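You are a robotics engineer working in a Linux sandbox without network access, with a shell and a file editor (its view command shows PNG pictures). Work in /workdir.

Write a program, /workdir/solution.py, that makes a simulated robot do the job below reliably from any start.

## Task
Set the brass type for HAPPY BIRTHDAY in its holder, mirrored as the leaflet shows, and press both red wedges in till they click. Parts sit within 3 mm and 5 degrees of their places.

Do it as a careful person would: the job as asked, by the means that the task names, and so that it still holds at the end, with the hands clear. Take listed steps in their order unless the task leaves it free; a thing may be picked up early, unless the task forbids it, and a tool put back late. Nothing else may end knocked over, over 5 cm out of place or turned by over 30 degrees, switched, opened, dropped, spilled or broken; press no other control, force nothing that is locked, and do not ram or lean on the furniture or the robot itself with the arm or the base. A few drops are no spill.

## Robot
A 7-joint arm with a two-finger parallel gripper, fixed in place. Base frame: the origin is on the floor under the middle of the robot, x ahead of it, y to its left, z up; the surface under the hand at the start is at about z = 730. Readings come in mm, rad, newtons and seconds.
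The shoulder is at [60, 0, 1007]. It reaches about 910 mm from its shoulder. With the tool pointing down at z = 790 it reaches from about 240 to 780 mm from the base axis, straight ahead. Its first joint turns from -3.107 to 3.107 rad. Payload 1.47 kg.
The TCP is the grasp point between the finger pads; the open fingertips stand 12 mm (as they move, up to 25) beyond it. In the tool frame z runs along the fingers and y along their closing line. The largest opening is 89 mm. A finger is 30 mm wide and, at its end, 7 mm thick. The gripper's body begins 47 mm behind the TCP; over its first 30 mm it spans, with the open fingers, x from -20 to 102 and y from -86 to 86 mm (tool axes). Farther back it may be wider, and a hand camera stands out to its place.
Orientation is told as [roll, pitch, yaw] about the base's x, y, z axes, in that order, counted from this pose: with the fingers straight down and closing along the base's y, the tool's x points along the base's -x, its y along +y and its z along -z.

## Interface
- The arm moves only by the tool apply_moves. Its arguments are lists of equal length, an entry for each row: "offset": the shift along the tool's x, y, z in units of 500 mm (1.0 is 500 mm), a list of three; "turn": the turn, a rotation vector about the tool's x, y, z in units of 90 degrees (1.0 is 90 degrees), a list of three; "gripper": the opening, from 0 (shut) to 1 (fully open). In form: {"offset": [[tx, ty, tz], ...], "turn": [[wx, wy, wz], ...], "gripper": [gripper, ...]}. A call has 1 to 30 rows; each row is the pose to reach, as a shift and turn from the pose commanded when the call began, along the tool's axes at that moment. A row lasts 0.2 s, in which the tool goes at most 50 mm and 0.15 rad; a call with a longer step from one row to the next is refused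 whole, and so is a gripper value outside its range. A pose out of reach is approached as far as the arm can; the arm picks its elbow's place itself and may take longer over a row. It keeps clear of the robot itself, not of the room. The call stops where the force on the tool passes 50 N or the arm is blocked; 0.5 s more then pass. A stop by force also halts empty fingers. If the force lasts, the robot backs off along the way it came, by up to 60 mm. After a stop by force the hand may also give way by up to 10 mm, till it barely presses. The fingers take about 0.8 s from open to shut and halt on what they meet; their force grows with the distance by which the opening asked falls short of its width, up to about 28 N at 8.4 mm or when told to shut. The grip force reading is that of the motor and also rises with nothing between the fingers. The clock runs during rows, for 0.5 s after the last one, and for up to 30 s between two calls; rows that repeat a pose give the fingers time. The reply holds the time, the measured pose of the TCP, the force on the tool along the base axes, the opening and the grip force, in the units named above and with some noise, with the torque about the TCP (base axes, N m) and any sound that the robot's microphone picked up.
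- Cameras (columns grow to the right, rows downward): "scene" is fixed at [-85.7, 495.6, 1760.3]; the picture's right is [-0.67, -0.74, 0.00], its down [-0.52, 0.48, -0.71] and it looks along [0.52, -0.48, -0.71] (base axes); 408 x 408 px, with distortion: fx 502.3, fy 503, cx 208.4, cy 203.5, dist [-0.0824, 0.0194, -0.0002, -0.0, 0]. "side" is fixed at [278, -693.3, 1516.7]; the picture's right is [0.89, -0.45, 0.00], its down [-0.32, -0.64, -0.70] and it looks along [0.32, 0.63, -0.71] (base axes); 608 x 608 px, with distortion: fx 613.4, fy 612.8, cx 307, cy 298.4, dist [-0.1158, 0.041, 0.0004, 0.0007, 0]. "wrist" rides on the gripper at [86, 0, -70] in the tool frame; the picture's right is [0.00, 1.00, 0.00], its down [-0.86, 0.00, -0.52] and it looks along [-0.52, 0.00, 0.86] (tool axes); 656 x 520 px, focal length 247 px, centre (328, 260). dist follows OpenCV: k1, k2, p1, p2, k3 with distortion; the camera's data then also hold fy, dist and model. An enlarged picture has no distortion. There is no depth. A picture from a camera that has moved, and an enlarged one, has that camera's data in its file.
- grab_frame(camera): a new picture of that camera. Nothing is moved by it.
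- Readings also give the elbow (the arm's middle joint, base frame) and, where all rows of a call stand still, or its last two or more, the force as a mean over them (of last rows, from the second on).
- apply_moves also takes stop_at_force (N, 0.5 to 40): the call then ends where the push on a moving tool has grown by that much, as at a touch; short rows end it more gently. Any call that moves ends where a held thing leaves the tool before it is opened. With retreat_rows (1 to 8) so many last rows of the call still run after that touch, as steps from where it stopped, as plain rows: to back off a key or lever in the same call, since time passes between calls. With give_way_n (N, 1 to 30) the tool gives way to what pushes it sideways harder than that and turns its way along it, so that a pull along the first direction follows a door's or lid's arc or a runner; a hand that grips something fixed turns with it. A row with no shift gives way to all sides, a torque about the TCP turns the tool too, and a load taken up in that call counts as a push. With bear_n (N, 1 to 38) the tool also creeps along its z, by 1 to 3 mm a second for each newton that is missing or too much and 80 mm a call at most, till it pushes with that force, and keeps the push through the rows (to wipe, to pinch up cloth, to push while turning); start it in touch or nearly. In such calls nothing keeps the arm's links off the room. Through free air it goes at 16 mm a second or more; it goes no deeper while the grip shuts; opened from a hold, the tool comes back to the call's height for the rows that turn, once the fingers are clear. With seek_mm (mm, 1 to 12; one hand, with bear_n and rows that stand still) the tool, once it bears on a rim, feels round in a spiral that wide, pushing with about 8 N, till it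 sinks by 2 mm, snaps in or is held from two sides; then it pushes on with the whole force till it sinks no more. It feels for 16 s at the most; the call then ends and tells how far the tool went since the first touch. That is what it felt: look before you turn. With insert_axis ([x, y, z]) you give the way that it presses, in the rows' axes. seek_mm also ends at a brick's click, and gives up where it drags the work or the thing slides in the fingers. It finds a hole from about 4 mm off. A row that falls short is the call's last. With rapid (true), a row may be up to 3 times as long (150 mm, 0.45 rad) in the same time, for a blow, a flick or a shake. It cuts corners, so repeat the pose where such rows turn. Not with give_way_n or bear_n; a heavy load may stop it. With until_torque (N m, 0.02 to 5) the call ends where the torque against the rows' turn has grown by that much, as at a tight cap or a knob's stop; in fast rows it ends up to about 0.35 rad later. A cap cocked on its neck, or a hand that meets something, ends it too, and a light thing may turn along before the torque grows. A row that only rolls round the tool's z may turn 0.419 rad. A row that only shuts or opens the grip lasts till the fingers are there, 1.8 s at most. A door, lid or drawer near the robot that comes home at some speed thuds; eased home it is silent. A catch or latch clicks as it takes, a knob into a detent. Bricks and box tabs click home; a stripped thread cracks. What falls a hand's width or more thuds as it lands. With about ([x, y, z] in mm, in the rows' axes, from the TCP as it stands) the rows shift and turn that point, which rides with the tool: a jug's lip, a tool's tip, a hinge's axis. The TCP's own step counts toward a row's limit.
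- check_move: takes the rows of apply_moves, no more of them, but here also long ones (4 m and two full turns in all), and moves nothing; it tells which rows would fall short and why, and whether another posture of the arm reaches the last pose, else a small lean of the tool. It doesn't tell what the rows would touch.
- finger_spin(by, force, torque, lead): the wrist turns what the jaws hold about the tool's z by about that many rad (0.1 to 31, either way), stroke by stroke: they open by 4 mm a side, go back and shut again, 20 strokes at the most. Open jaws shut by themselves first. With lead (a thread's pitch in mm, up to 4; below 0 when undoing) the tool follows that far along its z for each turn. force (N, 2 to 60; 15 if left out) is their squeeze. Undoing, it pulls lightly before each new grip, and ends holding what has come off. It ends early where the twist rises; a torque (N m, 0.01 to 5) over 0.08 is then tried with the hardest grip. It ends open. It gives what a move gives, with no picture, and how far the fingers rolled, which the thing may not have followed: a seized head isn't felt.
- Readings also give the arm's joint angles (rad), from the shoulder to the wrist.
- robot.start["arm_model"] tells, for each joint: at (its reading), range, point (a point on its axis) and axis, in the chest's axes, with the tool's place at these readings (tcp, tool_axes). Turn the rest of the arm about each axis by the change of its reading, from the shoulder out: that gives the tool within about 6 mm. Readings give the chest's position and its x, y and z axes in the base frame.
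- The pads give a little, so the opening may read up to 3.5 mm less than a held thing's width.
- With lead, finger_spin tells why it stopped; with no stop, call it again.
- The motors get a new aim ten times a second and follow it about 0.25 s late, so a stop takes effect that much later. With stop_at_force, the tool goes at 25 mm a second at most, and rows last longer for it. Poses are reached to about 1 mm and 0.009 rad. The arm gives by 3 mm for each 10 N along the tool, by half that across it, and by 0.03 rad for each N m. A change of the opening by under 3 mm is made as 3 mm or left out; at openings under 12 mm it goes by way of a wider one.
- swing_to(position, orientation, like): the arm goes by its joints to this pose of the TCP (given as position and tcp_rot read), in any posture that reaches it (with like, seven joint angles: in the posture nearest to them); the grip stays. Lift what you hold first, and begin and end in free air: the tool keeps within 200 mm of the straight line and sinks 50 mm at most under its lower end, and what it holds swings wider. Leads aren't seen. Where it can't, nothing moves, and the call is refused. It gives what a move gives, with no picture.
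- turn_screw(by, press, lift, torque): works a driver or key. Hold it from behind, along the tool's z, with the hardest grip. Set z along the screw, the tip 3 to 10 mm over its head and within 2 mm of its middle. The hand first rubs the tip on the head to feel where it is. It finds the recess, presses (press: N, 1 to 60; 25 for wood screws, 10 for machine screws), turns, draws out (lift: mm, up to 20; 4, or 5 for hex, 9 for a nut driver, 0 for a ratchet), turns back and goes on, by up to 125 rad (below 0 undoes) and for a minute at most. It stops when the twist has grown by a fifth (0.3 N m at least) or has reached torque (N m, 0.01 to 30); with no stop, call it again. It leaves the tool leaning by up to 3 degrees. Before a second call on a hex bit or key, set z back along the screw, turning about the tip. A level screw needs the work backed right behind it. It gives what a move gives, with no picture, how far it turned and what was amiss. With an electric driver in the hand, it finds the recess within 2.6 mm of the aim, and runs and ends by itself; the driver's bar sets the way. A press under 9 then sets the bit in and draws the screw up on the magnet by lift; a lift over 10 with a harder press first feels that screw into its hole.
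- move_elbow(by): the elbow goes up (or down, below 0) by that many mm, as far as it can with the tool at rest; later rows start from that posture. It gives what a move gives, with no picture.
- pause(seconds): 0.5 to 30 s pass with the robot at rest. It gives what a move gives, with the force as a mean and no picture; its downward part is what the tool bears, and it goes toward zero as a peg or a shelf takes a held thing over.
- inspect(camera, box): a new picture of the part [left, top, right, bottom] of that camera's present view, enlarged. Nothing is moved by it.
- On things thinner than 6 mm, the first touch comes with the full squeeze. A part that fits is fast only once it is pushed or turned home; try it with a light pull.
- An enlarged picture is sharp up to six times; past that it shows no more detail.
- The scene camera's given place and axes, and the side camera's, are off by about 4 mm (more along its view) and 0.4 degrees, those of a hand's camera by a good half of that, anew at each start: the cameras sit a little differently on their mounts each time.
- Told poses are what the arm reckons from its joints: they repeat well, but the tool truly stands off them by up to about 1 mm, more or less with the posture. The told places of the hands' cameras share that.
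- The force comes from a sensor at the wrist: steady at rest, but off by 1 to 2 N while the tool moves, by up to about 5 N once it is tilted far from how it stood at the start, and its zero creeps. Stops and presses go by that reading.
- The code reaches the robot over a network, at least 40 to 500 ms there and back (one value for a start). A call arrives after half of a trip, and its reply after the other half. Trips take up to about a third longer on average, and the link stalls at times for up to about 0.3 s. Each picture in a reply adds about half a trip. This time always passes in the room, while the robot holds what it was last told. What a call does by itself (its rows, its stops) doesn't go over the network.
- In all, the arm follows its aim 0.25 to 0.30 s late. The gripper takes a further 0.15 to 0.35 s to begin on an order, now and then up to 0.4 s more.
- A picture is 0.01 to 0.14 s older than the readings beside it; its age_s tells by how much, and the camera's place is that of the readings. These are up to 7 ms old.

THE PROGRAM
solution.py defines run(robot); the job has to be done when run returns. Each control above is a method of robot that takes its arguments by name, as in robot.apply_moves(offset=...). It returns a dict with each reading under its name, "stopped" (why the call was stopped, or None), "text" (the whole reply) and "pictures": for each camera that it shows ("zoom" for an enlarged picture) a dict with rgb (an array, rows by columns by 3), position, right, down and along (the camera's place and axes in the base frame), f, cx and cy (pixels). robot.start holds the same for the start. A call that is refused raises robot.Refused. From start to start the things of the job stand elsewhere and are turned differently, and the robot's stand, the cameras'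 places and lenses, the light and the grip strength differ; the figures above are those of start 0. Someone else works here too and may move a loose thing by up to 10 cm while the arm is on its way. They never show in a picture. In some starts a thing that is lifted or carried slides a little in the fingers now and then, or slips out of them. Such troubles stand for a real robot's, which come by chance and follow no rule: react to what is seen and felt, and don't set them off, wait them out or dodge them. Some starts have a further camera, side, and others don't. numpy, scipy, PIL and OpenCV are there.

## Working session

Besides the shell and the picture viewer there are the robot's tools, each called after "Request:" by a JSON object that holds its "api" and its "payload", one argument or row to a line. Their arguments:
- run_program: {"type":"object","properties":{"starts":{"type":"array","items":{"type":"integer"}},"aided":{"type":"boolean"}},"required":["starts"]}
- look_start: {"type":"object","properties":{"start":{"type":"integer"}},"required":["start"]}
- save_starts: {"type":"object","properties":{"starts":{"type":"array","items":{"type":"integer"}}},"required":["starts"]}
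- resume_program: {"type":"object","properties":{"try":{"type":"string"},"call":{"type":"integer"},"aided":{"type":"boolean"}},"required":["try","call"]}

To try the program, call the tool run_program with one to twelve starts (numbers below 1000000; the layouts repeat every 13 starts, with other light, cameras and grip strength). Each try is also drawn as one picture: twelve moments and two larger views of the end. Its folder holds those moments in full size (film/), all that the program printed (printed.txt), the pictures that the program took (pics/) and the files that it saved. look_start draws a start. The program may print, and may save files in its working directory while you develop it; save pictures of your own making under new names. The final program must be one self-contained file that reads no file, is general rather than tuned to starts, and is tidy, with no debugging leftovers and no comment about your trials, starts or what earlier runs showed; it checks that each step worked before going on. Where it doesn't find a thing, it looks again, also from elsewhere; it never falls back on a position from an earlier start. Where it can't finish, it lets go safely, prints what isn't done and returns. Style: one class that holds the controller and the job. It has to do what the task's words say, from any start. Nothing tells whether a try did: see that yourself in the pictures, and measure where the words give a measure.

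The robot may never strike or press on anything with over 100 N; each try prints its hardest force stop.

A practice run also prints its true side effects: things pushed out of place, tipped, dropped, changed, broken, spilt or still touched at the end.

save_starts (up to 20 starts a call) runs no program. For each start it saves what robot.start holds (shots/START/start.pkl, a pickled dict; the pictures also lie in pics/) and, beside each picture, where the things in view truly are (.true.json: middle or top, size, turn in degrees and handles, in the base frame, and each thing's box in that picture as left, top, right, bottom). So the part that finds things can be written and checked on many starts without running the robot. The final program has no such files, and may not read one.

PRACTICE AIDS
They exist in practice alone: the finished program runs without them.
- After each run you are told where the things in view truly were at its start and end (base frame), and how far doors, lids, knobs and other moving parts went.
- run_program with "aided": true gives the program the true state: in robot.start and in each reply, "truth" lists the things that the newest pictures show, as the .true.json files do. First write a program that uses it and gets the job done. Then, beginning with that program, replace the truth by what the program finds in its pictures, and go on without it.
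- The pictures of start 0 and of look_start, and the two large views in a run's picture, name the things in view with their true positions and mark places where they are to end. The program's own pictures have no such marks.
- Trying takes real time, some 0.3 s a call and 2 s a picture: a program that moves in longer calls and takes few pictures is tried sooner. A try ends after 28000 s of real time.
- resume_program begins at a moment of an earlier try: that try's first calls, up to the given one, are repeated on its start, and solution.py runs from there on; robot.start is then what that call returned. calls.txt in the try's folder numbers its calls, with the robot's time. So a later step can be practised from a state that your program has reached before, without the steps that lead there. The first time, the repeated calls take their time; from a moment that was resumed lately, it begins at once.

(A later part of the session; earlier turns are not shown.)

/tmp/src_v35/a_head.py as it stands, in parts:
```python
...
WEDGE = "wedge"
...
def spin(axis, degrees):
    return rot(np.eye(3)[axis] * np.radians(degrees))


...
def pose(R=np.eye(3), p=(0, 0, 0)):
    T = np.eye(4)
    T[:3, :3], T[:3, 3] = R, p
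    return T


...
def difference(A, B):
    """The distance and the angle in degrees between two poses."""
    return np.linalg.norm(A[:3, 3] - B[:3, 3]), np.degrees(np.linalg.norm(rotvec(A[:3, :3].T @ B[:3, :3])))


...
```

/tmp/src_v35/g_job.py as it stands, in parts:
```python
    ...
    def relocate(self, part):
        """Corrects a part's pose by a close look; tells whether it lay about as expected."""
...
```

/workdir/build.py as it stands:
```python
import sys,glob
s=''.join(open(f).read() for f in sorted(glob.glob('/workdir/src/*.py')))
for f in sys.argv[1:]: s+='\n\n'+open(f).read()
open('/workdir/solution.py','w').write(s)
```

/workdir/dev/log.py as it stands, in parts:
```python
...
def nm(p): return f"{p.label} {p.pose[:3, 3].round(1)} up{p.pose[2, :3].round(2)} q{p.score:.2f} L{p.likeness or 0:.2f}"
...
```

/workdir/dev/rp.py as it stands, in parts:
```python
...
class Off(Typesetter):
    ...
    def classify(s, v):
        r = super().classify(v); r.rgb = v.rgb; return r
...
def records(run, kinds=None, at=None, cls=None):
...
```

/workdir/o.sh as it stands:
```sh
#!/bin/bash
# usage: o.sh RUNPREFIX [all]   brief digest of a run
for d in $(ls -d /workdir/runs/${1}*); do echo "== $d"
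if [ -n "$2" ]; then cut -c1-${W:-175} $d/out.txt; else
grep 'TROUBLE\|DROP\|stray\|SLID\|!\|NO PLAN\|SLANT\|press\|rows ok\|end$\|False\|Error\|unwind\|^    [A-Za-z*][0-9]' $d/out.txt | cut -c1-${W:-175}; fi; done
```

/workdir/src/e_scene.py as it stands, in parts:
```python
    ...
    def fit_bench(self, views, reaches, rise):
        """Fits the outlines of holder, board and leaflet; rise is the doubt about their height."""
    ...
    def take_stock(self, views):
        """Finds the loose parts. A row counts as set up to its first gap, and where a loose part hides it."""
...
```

```bash
cd /workdir && W=190 ./o.sh 040_start8 1 | head -90
```

```text
== /workdir/runs/040_start8
[0 0s]   unwind [0.03 0.65 0.29 1.52 0.1  0.95 1.71]
[34 1754s] survey 4 holder [635.59 144.07 757.53] -1.5709 board [670.64 143.83 735.03] leaf (array([814.24, 177.55, 730.53]), array([0.44, 0.  , 0.9 ])) 26s ###############..
    w0.68 w0.46 K0.90 E0.87
    stray wedge [656.2 221.3 763.1] up[-0.07  0.52 -0.85] q0.46 L0.00 [ 6.8 12.5 10. ]
[38 1762s] rows ok
[46 1779s] round wedge [656.2 221.3 763.1] up[-0.07  0.52 -0.85] q0.46 L0.00 -> wedge [655.8 221.2 762. ] up[-0.01  0.54 -0.84] q0.53 L0.00
[46 1779s] plan wedge [655.8 221.2 762. ] up[-0.01  0.54 -0.84] q0.53 L0.00 -> mat[460. 280. 746.] up[-0.  1. -1.] SLANT merit -3 w31/39 tilt 9/9 tw -1.3/0.0 g[  0.2  10.  -22.5] 5.9s
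[49 1791s]   hover d [-1.23 -0.53  1.01] 31.4deg q0.39 L0.00
[51 1795s]   feel [ 0.35  0.28 -0.28] F [0.9 0.  0.1]
   ! 54 stopped in row 11: the held thing left the tool; the command {} [ 0.4 -0.1 -0.1]
[54 1800s] TROUBLE RuntimeError('the arm stopped on its way (stopped in row 11: the held thing left the tool; the commanded pose is now the ['put', 'travel', 'move']
[54 1800s]   unwind [ 0.57  0.31 -0.02  2.17  0.26  0.67 -0.23]
[90 1822s] survey 4 holder [635.43 144.63 757.6 ] -1.572 board [670.66 144.03 735.1 ] leaf (array([814.14, 177.31, 730.6 ]), array([0.44, 0.  , 0.9 ])) 25s ###############..
    w0.66 w0.67 K0.90 E0.93
[94 1830s] rows ok
[94 1830s] plan wedge [711.9 -38.8 746.5] up[-1.  0. -0.] q0.67 L0.00 -> mat[460. 260. 737.] up[-1.  0.  0.] merit 86 w25/33 tilt 0/0 tw 0.8/1.6 g[-21.7   0.    3.4] 0.4s
[96 1834s]   hover d [-0.03 -0.4   0.04] 0.1deg q0.81 L0.00
[98 1838s]   feel [-0.57 -0.04  0.1 ] F [ 0.2 -0.3 -0.4]
[102 1844s]   hold  [-0.12 -0.06 -0.11] 0.6 q0.61 L0.00 w25.2
[105 1848s]   feel [0.39 0.32 3.04] F [ 0.4 -0.3  0. ]
[107 1850s] plan wedge [460.4 260.3 737. ] up[-1. -0.  0.] q0.67 L0.00 -> mat[460. 240. 741.] up[0. 0. 1.] merit 99 w25/33 tilt 60/30 tw -1.6/-1.2 g[-22.8   0.   21.1] 0.2s
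[110 1858s]   hover d [-0.73  0.21  0.42] 0.1deg q0.82 L0.00
[112 1862s]   feel [-0.07  0.33  0.28] F [ 0.7 -0.2 -0.4]
[116 1870s]   hold  [0.05 0.02 0.05] 4.7 q0.72 L0.00 w25.2
[119 1873s]   feel [-0.4   0.31  3.05] F [-0.6  0.3  0.5]
[121 1876s] plan wedge [459.6 240.3 740.2] up[-0.  0.  1.] q0.67 L0.00 -> SLOT merit 133 w25/33 tilt 0/0 tw 2.0/1.9 g[-9.9  0.  26.8] 0.3s
[124 1884s]   hover d [ 0.38 -1.08  0.36] 0.0deg q0.78 L0.00
[126 1888s]   feel [-0.02 -0.74 -0.49] F [ 0.2 -0.2  0. ]
   ! 129 stopped in row 6: the held thing left the tool; the commande {} [0.8 0.  0.2]
[129 1893s] TROUBLE RuntimeError('the arm stopped on its way (stopped in row 6: the held thing left the tool; the commanded pose is now the  ['put', 'travel', 'move']
[129 1893s]   unwind [ 0.53  0.65 -0.18  1.55  0.13  0.96  1.87]
[163 1916s] survey 4 holder [635.47 144.56 757.42] -1.5711 board [670.54 144.21 734.92] leaf (array([814.07, 177.3 , 730.42]), array([0.44, 0.  , 0.9 ])) 24s ###############..
    w0.64 w0.61 K0.85 E0.94
[167 1924s] rows ok
[167 1924s] plan wedge [558.2 231.6 749.4] up[-0.  0.  1.] q0.61 L0.00 -> SLOT merit 134 w25/33 tilt 0/0 tw -1.2/1.9 g[-9.9  0.  27.8] 0.5s
[169 1930s]   hover d [ 0.68 -2.7   0.46] 180.0deg q0.64 L0.00
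[171 1934s]   feel [ 0.06 -0.03  0.12] F [ 0.1 -0.5  0.1]
[175 1943s]   hold  [ 0.88 -0.01  0.66] -1.2 q0.82 L0.00 w25.2
[176 1943s]   holder [635.45 143.69 757.91] [0.05 0.01 0.07] m0.91
[178 1946s]   feel [0.36 0.7  5.64] F [ 0.  -0.2  0.8]
[183 1955s]   feel [0.05 0.64 3.26] F [ 0.3 -0.2  0.5]
   ! 185 None {'heard': 'snap'} [-7.6 -3.1 18.3]
[186 1960s] press True
[186 1960s] plan wedge [525.9 329.3 737.3] up[ 1.  0. -0.] q0.64 L0.00 -> mat[460. 280. 737.] up[1. 0. 0.] merit 74 w20/28 tilt 0/0 tw -0.2/0.1 g[22.1 13.   0. ] 0.3s
[188 1963s]   hover d [-0.06  0.69  0.4 ] 0.6deg q0.72 L0.00
[190 1967s]   feel [0.53 0.19 0.41] F [ 0.4 -0.1  0.1]
[194 1971s]   hold  [-0.06  0.02 -0.05] -0.2 q0.54 L0.00 w19.9
[197 1975s]   feel [0.73 0.4  3.16] F [ 0.2 -0.4  0.5]
[199 1978s] plan wedge [460.8 280.5 737.2] up[1. 0. 0.] q0.64 L0.00 -> mat[460. 240. 740.] up[0. 0. 1.] merit 99 w25/33 tilt 60/30 tw -1.5/-1.2 g[22.2  0.  21.6] 0.3s
[201 1983s]   hover d [-1.03 -0.44  0.39] 0.1deg q0.80 L0.00
[203 1987s]   feel [ 0.14  0.11 -0.35] F [ 0.8 -0.2 -0.2]
[207 1994s]   hold  [-0.15 -0.04 -0.14] 5.2 q0.72 L0.00 w25.2
[210 1998s]   feel [0.1  0.17 2.92] F [0.  0.1 0.4]
[212 2001s] plan wedge [460.  240.1 740.3] up[ 0. -0.  1.] q0.64 L0.00 -> SLOT merit 124 w25/33 tilt 20/20 tw 1.9/-1.2 g[-4.7  0.  30.9] 0.3s
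[214 2008s]   hover d [ 0.24 -0.55  0.31] 0.3deg q0.62 L0.00
[216 2012s]   feel [-0.06  0.37 -0.28] F [-0.1 -0.2 -0.5]
   ! 219 stopped in row 19: the held thing left the tool; the command {} [ 0.  -0.1  0. ]
[219 2018s] TROUBLE RuntimeError('the arm stopped on its way (stopped in row 19: the held thing left the tool; the commanded pose is now the ['put', 'travel', 'move']
[219 2018s]   unwind [ 0.06  0.44  0.37  1.96 -0.08  0.7  -0.13]
[256 2042s] survey 3 holder [635.73 144.23 757.6 ] -1.5721 board [670.69 144.72 735.1 ] leaf (array([814.  , 176.78, 730.6 ]), array([0.44, 0.  , 0.9 ])) 25s ################.
    w0.66 K0.90 E0.94
[256 2042s] plan wedge [513.9 143.6 737.4] up[ 1.  0. -0.] q0.66 L0.00 -> mat[460. 160. 741.] up[0. 0. 1.] merit 91 w25/33 tilt 30/60 tw 1.4/1.8 g[24.4  0.  17.4] 0.4s
[258 2050s]   hover d [ 0.31 -0.97  0.05] 0.1deg q0.85 L0.00
[260 2054s]   feel [ 0.03 -0.17  0.09] F [ 0.4 -0.1  0.3]
[264 2061s]   hold  [0.21 0.02 0.19] 1.9 q0.80 L0.00 w25.2
[267 2064s]   feel [0.27 0.29 3.74] F [-0.5  0.8 -0.5]
[269 2067s] plan wedge [460.4 160.2 740.6] up[ 0. -0.  1.] q0.66 L0.00 -> SLOT merit 134 w25/33 tilt 0/0 tw -1.4/2.0 g[-9.9  0.  26.8] 0.3s
[272 2075s]   hover d [-0.14  0.1   0.47] 0.0deg q0.71 L0.00
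[274 2079s]   feel [ 0.15 -0.2  -0.12] F [ 0.2 -0.2 -0.3]
[279 2090s]   hold  [0.09 0.02 0.07] -0.8 q0.76 L0.00 w25.2
[280 2090s]   holder [635.43 143.51 757.48] [-0.    0.02  0.15] m0.99
[282 2094s]   feel [0.65 0.14 5.07] F [-0.2 -0.1  0.5]
[287 2102s]   feel [0.34 0.37 2.89] F [ 0.5 -0.2  0.7]
   ! 289 None {'heard': 'snap'} [-7.5 -3.3 17.7]
[290 2108s] press True
[294 2111s] rows ok
[294 2111s] MB 305 cpu 40 end
```

Request:
{"api": "resume_program", "payload": {
  "try": "039_start5",
  "call": 1202
}}

```text
start 5: the program ran to its end; ended at 2336 s after 158 calls; force stops 0; side effects: none; picture: runs/041_start5/film.png
truly, at the start (base frame, mm): star type middle [501.0, -215.0, 751.0], turned -13.0 degrees; letter h type middle [512.0, 301.0, 751.0], turned -80.0 degrees; letter a type middle [571.0, -229.0, 751.0], turned -68.0 degrees; letter p type middle [637.0, -65.0, 751.0], turned 172.0 degrees; letter p type middle [566.0, 410.0, 751.0], turned -87.0 degrees; letter y type middle [469.0, 404.0, 743.0], turned 112.0 degrees; star type middle [516.0, -168.0, 751.0], turned -79.0 degrees; letter b type middle [743.0, 315.0, 751.0], turned 148.0 degrees; letter i type middle [708.0, -70.0, 751.0], turned 95.0 degrees; letter r type middle [768.0, -178.0, 743.0], turned -97.0 degrees; letter t type middle [665.0, 220.0, 751.0], turned -140.0 degrees; letter h type middle [724.0, 417.0, 751.0], turned 74.0 degrees; letter d type middle [646.0, 447.0, 740.0], turned -171.0 degrees; letter a type middle [585.0, -40.0, 751.0], turned 106.0 degrees; letter y type middle [568.0, -88.0, 751.0], turned 157.0 degrees; locking wedge middle [709.0, 252.0, 746.0], turned 86.0 degrees
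truly, at the end (base frame, mm): star type middle [608.0, 150.0, 759.0], turned 90.0 degrees; letter h type middle [608.0, 47.0, 759.0], turned -90.0 degrees; letter a type middle [563.0, 133.0, 759.0], turned -90.0 degrees; letter p type middle [608.0, 107.0, 759.0], turned -90.0 degrees; letter p type middle [608.0, 89.0, 759.0], turned -90.0 degrees; letter y type middle [564.0, 154.0, 759.0], turned -90.0 degrees; star type middle [608.0, 23.0, 759.0], turned -90.0 degrees; letter b type middle [563.0, 20.0, 759.0], turned -90.0 degrees; letter i type middle [563.0, 35.0, 759.0], turned -90.0 degrees; letter r type middle [563.0, 51.0, 759.0], turned -90.0 degrees; letter t type middle [564.0, 71.0, 759.0], turned -90.0 degrees; letter h type middle [563.0, 91.0, 759.0], turned -90.0 degrees; letter d type middle [564.0, 112.0, 759.0], turned -90.0 degrees; letter a type middle [608.0, 69.0, 759.0], turned -90.0 degrees; letter y type middle [608.0, 127.0, 759.0], turned -90.0 degrees; locking wedge middle [564.0, 173.0, 757.0], turned -90.0 degrees
Starting afresh: no wedge is to be had.
Both rows are set and locked.
#################
```

```bash
cd /workdir && W=190 ./o.sh 041_start5 1 | head -60; grep -c "left the tool" runs/03[1-9]*/out.txt | grep -v ":0"
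```

```text
== /workdir/runs/041_start5
[0 0s]   unwind [-0.34  0.27  0.71  2.23 -0.56  0.53 -2.3 ]
[34 2084s] survey 3 holder [585.4   94.86 757.05] -1.5714 board [620.43  95.02 734.55] leaf (array([783.46, 122.32, 730.05]), array([ 0.43, -0.01,  0.9 ])) 29s ################.
    w0.28 K0.90 E0.93
    stray wedge [562.  173.4 757.1] up[-0.  0.  1.] q0.28 L0.00 [ 6.8 12.5 10. ]
[42 2109s] round wedge [562.  173.4 757.1] up[-0.  0.  1.] q0.28 L0.00 -> wedge [560.  173.7 761.3] up[-0.09  0.66 -0.74] q0.44 L0.00
[42 2109s] NO PLAN wedge [560.  173.7 761.3] up[-0.09  0.66 -0.74] q0.44 L0.00
[42 2109s] NO PLAN wedge [560.  173.7 761.3] up[-0.09  0.66 -0.74] q0.44 L0.00
[42 2109s] TROUBLE RuntimeError('no wedge is to be had') []
[42 2109s]   unwind [ 0.29  0.31 -0.07  2.03  0.39  0.79  1.52]
[76 2158s] survey 3 holder [585.33  95.18 756.77] -1.5712 board [620.1   95.44 734.27] leaf (array([783.61, 123.31, 729.77]), array([ 0.43, -0.01,  0.9 ])) 29s ################.
    w0.47 K0.90 E0.95
    stray wedge [560.3 172.7 762.6] up[-0.03  0.61 -0.79] q0.47 L0.00 [ 6.8 12.5 10. ]
[84 2183s] round wedge [560.3 172.7 762.6] up[-0.03  0.61 -0.79] q0.47 L0.00 -> wedge [560.3 172.5 762. ] up[-0.01  0.6  -0.8 ] q0.55 L0.00
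[84 2183s] plan wedge [560.3 172.5 762. ] up[-0.01  0.6  -0.8 ] q0.55 L0.00 -> mat[400. 320. 745.] up[-0.  1. -1.] SLANT merit -14 w32/36 tilt 5/5 tw -1.2/-0.1 g[ -9.8  11.9 -19. ] 5.2s
[86 2196s]   hover d [-0.03  0.27  0.63] 2.2deg q0.42 L0.00
[88 2201s]   feel [ 0.14  0.07 -0.25] F [ 0.5 -0.4  0.1]
[92 2207s]   hold  [ 0.14 -0.15  0.15] -0.5 q0.26 L0.00 w26.8
[95 2212s]   feel [0.1  0.17 2.56] F [ 0.4 -0.3  0.6]
[105 2232s] round wedge [400.1 320.2 744.9] up[-0.02  0.6  -0.8 ] q0.55 L0.00 -> wedge [396.4 323.  739.8] up[ 0. -0. -1.] q0.82 L0.00
[105 2232s] plan wedge [396.4 323.  739.8] up[ 0. -0. -1.] q0.82 L0.00 -> mat[400. 320. 742.] up[0. 1. 0.] merit 63 w14/22 tilt 55/35 tw 1.6/1.6 g[  0.   19.7 -20.2] 0.3s
[107 2238s]   hover d [-0.03 -0.02  0.29] 0.4deg q0.70 L0.00
[109 2244s]   feel [ 0.55  0.18 -0.25] F [ 0.1  0.6 -0.9]
[113 2252s]   hold  [ 0.22 -0.05  0.21] -1.2 q0.84 L0.00 w14.0
[116 2256s]   feel [0.65 0.73 3.84] F [ 0.9 -0.6  0.8]
[118 2260s] plan wedge [400.6 320.7 742.3] up[0. 1. 0.] q0.82 L0.00 -> mat[400. 320. 740.] up[0. 0. 1.] merit 113 w14/22 tilt 30/60 tw -1.5/-1.2 g[ 0.  20.5 17.5] 0.3s
[122 2270s]   hover d [-0.72  0.76  0.68] 0.1deg q0.66 L0.00
[124 2275s]   feel [-0.48  0.48 -0.37] F [ 0.2  0.  -0.5]
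[128 2283s]   hold  [ 0.35 -0.08  0.34] 0.9 q0.82 L0.00 w14.0
[131 2288s]   feel [ 0.11 -0.27  3.93] F [ 0.4 -0.9  0.6]
[133 2291s] plan wedge [400.2 319.8 739.8] up[-0. -0.  1.] q0.82 L0.00 -> SLOT merit 135 w25/33 tilt 0/0 tw 0.4/-1.2 g[-9.9  0.  26.8] 0.3s
[136 2298s]   hover d [0.08 0.28 0.25] 0.3deg q0.80 L0.00
[138 2303s]   feel [-0.2  -0.42 -0.34] F [ 0.8  0.1 -0.2]
[142 2310s]   hold  [-0.15 -0.   -0.15] 0.1 q0.49 L0.00 w25.2
[143 2310s]   holder [585.17  94.92 756.21] [-0.07 -0.11  0.45] m0.89
[145 2315s]   feel [0.47 0.74 5.1 ] F [0.2 0.1 0.6]
[150 2325s]   feel [0.34 0.13 3.41] F [ 0.7 -0.4  0.2]
   ! 152 None {'heard': 'snap'} [-7.3 -2.2 18. ]
[153 2331s] press True
[157 2336s] rows ok
[157 2336s] MB 303 cpu 35 end
runs/031_start1300/out.txt:6
runs/031_start1301/out.txt:4
runs/031_start1309/out.txt:2
runs/031_start1310/out.txt:4
runs/032_start390004/out.txt:4
runs/032_start520005/out.txt:2
runs/032_start650001/out.txt:4
runs/033_start130012/out.txt:2
runs/034_start11/out.txt:6
runs/034_start4/out.txt:5
runs/035_start156010/out.txt:9
runs/035_start169011/out.txt:4
runs/035_start2601/out.txt:10
runs/038_start2601/out.txt:1
runs/039_start0/out.txt:8
runs/039_start4/out.txt:10
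runs/039_start8/out.txt:3
runs/039_start9/out.txt:3
```

```bash
cd /workdir && cat > /tmp/t3.py <<'E'
import sys
exec(open('dev/rp.py').read())
old={}
exec(''.join(open(f).read() for f in sorted(glob.glob('/tmp/src_v35/*.py'))), old)
class Old(Off):
    best_twin = old['Typesetter'].best_twin
def sym(a,b,label):
    d,ang=difference(a,b)
    if label==WEDGE: ang=min(ang,difference(a@pose(spin(2,180)),b)[1])
    return d,ang
runs=[r.split('/')[-1] for r in sorted(glob.glob('runs/035_*')+glob.glob('runs/031_*'))][int(sys.argv[1])::3]
for run in runs:
    bad=0;cnt=0
    for (n,kind,s,args),(_,_,o,oargs) in zip(records(run,('relocate',)),records(run,('relocate',),cls=Old)):
        if args[0].label not in (WEDGE,'H','*'): continue
        res=[]
        for j,a in ((s,args),(o,oargs)):
            try: res.append(j.relocate(a[0]))
            except RuntimeError as e: res.append(str(e))
        d,ang=sym(args[0].pose,oargs[0].pose,args[0].label); cnt+=1
        if res[0]!=res[1] or d>0.3 or ang>1: bad+=1; print('  DIFF',run,n,res,nm(args[0]),nm(oargs[0]))
    for (n,kind,s,args) in records(run,('survey',)):
        views=[s.classify(v) for v in s.views]; s.fit_bench(views,(6,3,1.5,1),5)
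        out=[]
        for cls in (Off,Old):
            j=cls(); import copy; j.__dict__.update({k:(copy.deepcopy(v) if k not in('views','queue') else v) for k,v in s.__dict__.items()})
            j.take_stock(views); out.append(sorted([p for p in j.parts if p.label==WEDGE],key=lambda p:p.pose[1,3]))
        if len(out[0])!=len(out[1]) or any(np.divide(sym(a.pose,b.pose,WEDGE),(1,4)).max()>1 for a,b in zip(*out)): print('  SURVEY',run,n,[nm(p) for p in out[0]],[nm(p) for p in out[1]])
        break
    print(run,cnt,bad,flush=True)
E
for k in 0 1 2; do OMP_NUM_THREADS=1 python /tmp/t3.py $k > /tmp/t3_$k.txt 2>&1 & done; wait; cat /tmp/t3_?.txt
```

```text
031_start1300 11 0
031_start1309 8 0
  SURVEY 031_start1312 8 ['wedge [708.8 -98.  746.4] up[ 1.  0. -0.] q0.61 L0.00', 'wedge [756.6 -77.2 737.5] up[-0.99 -0.01 -0.14] q0.44 L0.00'] ['wedge [708.8 -98.  746.4] up[ 1.  0. -0.] q0.61 L0.00', 'wedge [755.7 -77.2 739.1] up[-0.9   0.03 -0.44] q0.40 L0.00']
031_start1312 11 0
035_start143009 8 0
035_start182012 11 0
035_start52003 12 0
035_start91006 12 0
031_start1301 9 0
031_start1310 10 0
035_start104007 12 0
035_start156010 13 0
035_start2601 46 0
035_start65004 7 0
031_start1302 9 0
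031_start1311 10 0
035_start117008 10 0
035_start169011 10 0
035_start39002 8 0
035_start78005 8 0
```

```bash
cd /workdir && rm -rf /tmp/src_v36 && cp -r src /tmp/src_v36 && python build.py && wc solution.py && awk 'length>120' solution.py; python -m pyflakes solution.py 2>&1 | head; grep -n "open(\|pickle\|truth\|imwrite\|sleep\|^class \|^def run\|# " solution.py; python - <<'E'
import ast,re
src=open('/workdir/solution.py').read(); t=ast.parse(src)
names=[n.name for n in ast.walk(t) if isinstance(n,ast.FunctionDef)]+[x.id for n in t.body if isinstance(n,ast.Assign) for x in ast.walk(n.targets[0]) if isinstance(x,ast.Name)]
print([n for n in names if len(re.findall(r'\b'+n+r'\b',src))<2])
E
grep -n -B3 -A3 "^    # -----" solution.py | grep -n -B1 "# -----" | head -30
```

```text
 1474  9931 82130 solution.py
python3.13: No module named pyflakes
17:# Body width and mirrored outline (in 0.1 mm, counters after the bars) of each kind of type.
52:# Sizes and colours of the things on the bench; their places come from the pictures.
62:FREE = (3, 3, 3, 0.2, 0.2, 0.2)  # The doubt in shift and turn about a part that may lie in any way.
63:# Skews and rolls, in degrees, of the grips for a part that the fingers cannot take squarely.
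251:class Typesetter:
271:    # ---------------------------------------------------------------- the arm
421:    # ---------------------------------------------------------------- the hand camera
488:    # ---------------------------------------------------------------- fitting models to pictures
772:    # ---------------------------------------------------------------- the scene
1069:    # ---------------------------------------------------------------- planning a move
1221:    # ---------------------------------------------------------------- handling one part
1370:    # ---------------------------------------------------------------- the job
1473:def run(robot):
['__init__']
3-270-
4:271:    # ---------------------------------------------------------------- the arm
--
11-420-        return self.move(doubtful[-1][:-1], opening)
12:421:    # ---------------------------------------------------------------- the hand camera
--
19-487-
20:488:    # ---------------------------------------------------------------- fitting models to pictures
--
27-771-        return height
28:772:    # ---------------------------------------------------------------- the scene
--
35-1068-
36:1069:    # ---------------------------------------------------------------- planning a move
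--
43-1220-
44:1221:    # ---------------------------------------------------------------- handling one part
--
51-1369-
52:1370:    # ---------------------------------------------------------------- the job
```

```bash
cd /workdir && cat build.py; printf '\n' >> src/b_arm.py; printf '\n' >> src/d_fit.py; python build.py; grep -n -B2 "^    # -----" solution.py | cut -c1-70; tail -c 200 solution.py; python - <<'E'
import random
random.seed(20)
out=[]
for k in range(13):
    n=random.randrange(200000,990000); out.append(n-n%13+k)
print(out,[n%13 for n in out])
E
cp solution.py /tmp/solution_v36.py
```

```text
import sys,glob
s=''.join(open(f).read() for f in sorted(glob.glob('/workdir/src/*.py')))
for f in sys.argv[1:]: s+='\n\n'+open(f).read()
open('/workdir/solution.py','w').write(s)
269-        self.current = self.slots[0]
270-
271:    # ------------------------------------------------------------
--
420-        return self.move(doubtful[-1][:-1], opening)
421-
422:    # ------------------------------------------------------------
--
487-        raise RuntimeError("the camera does not show the fingers w
488-
489:    # ------------------------------------------------------------
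--
772-        return height
773-
774:    # ------------------------------------------------------------
--
1069-        return best.label == slot.part.label and plain and distan
1070-
1071:    # -----------------------------------------------------------
--
1221-        raise RuntimeError("the part cannot be put down as it is 
1222-
1223:    # -----------------------------------------------------------
--
1370-        self.let_go(self.reading["width"] + 6)
1371-
1372:    # -----------------------------------------------------------
in self.slots if slot.part.label == WEDGE and not slot.locked]
        print("Not done:", ", ".join(left) or "confirm by sight that the rows are right")


def run(robot):
    Typesetter(robot).work()
[957905, 919582, 358542, 472449, 906754, 866611, 306442, 543329, 800769, 377607, 228290, 631512, 626508] [0, 1, 2, 3, 4, 5, 6, 7, 8, 9, 10, 11, 12]
```

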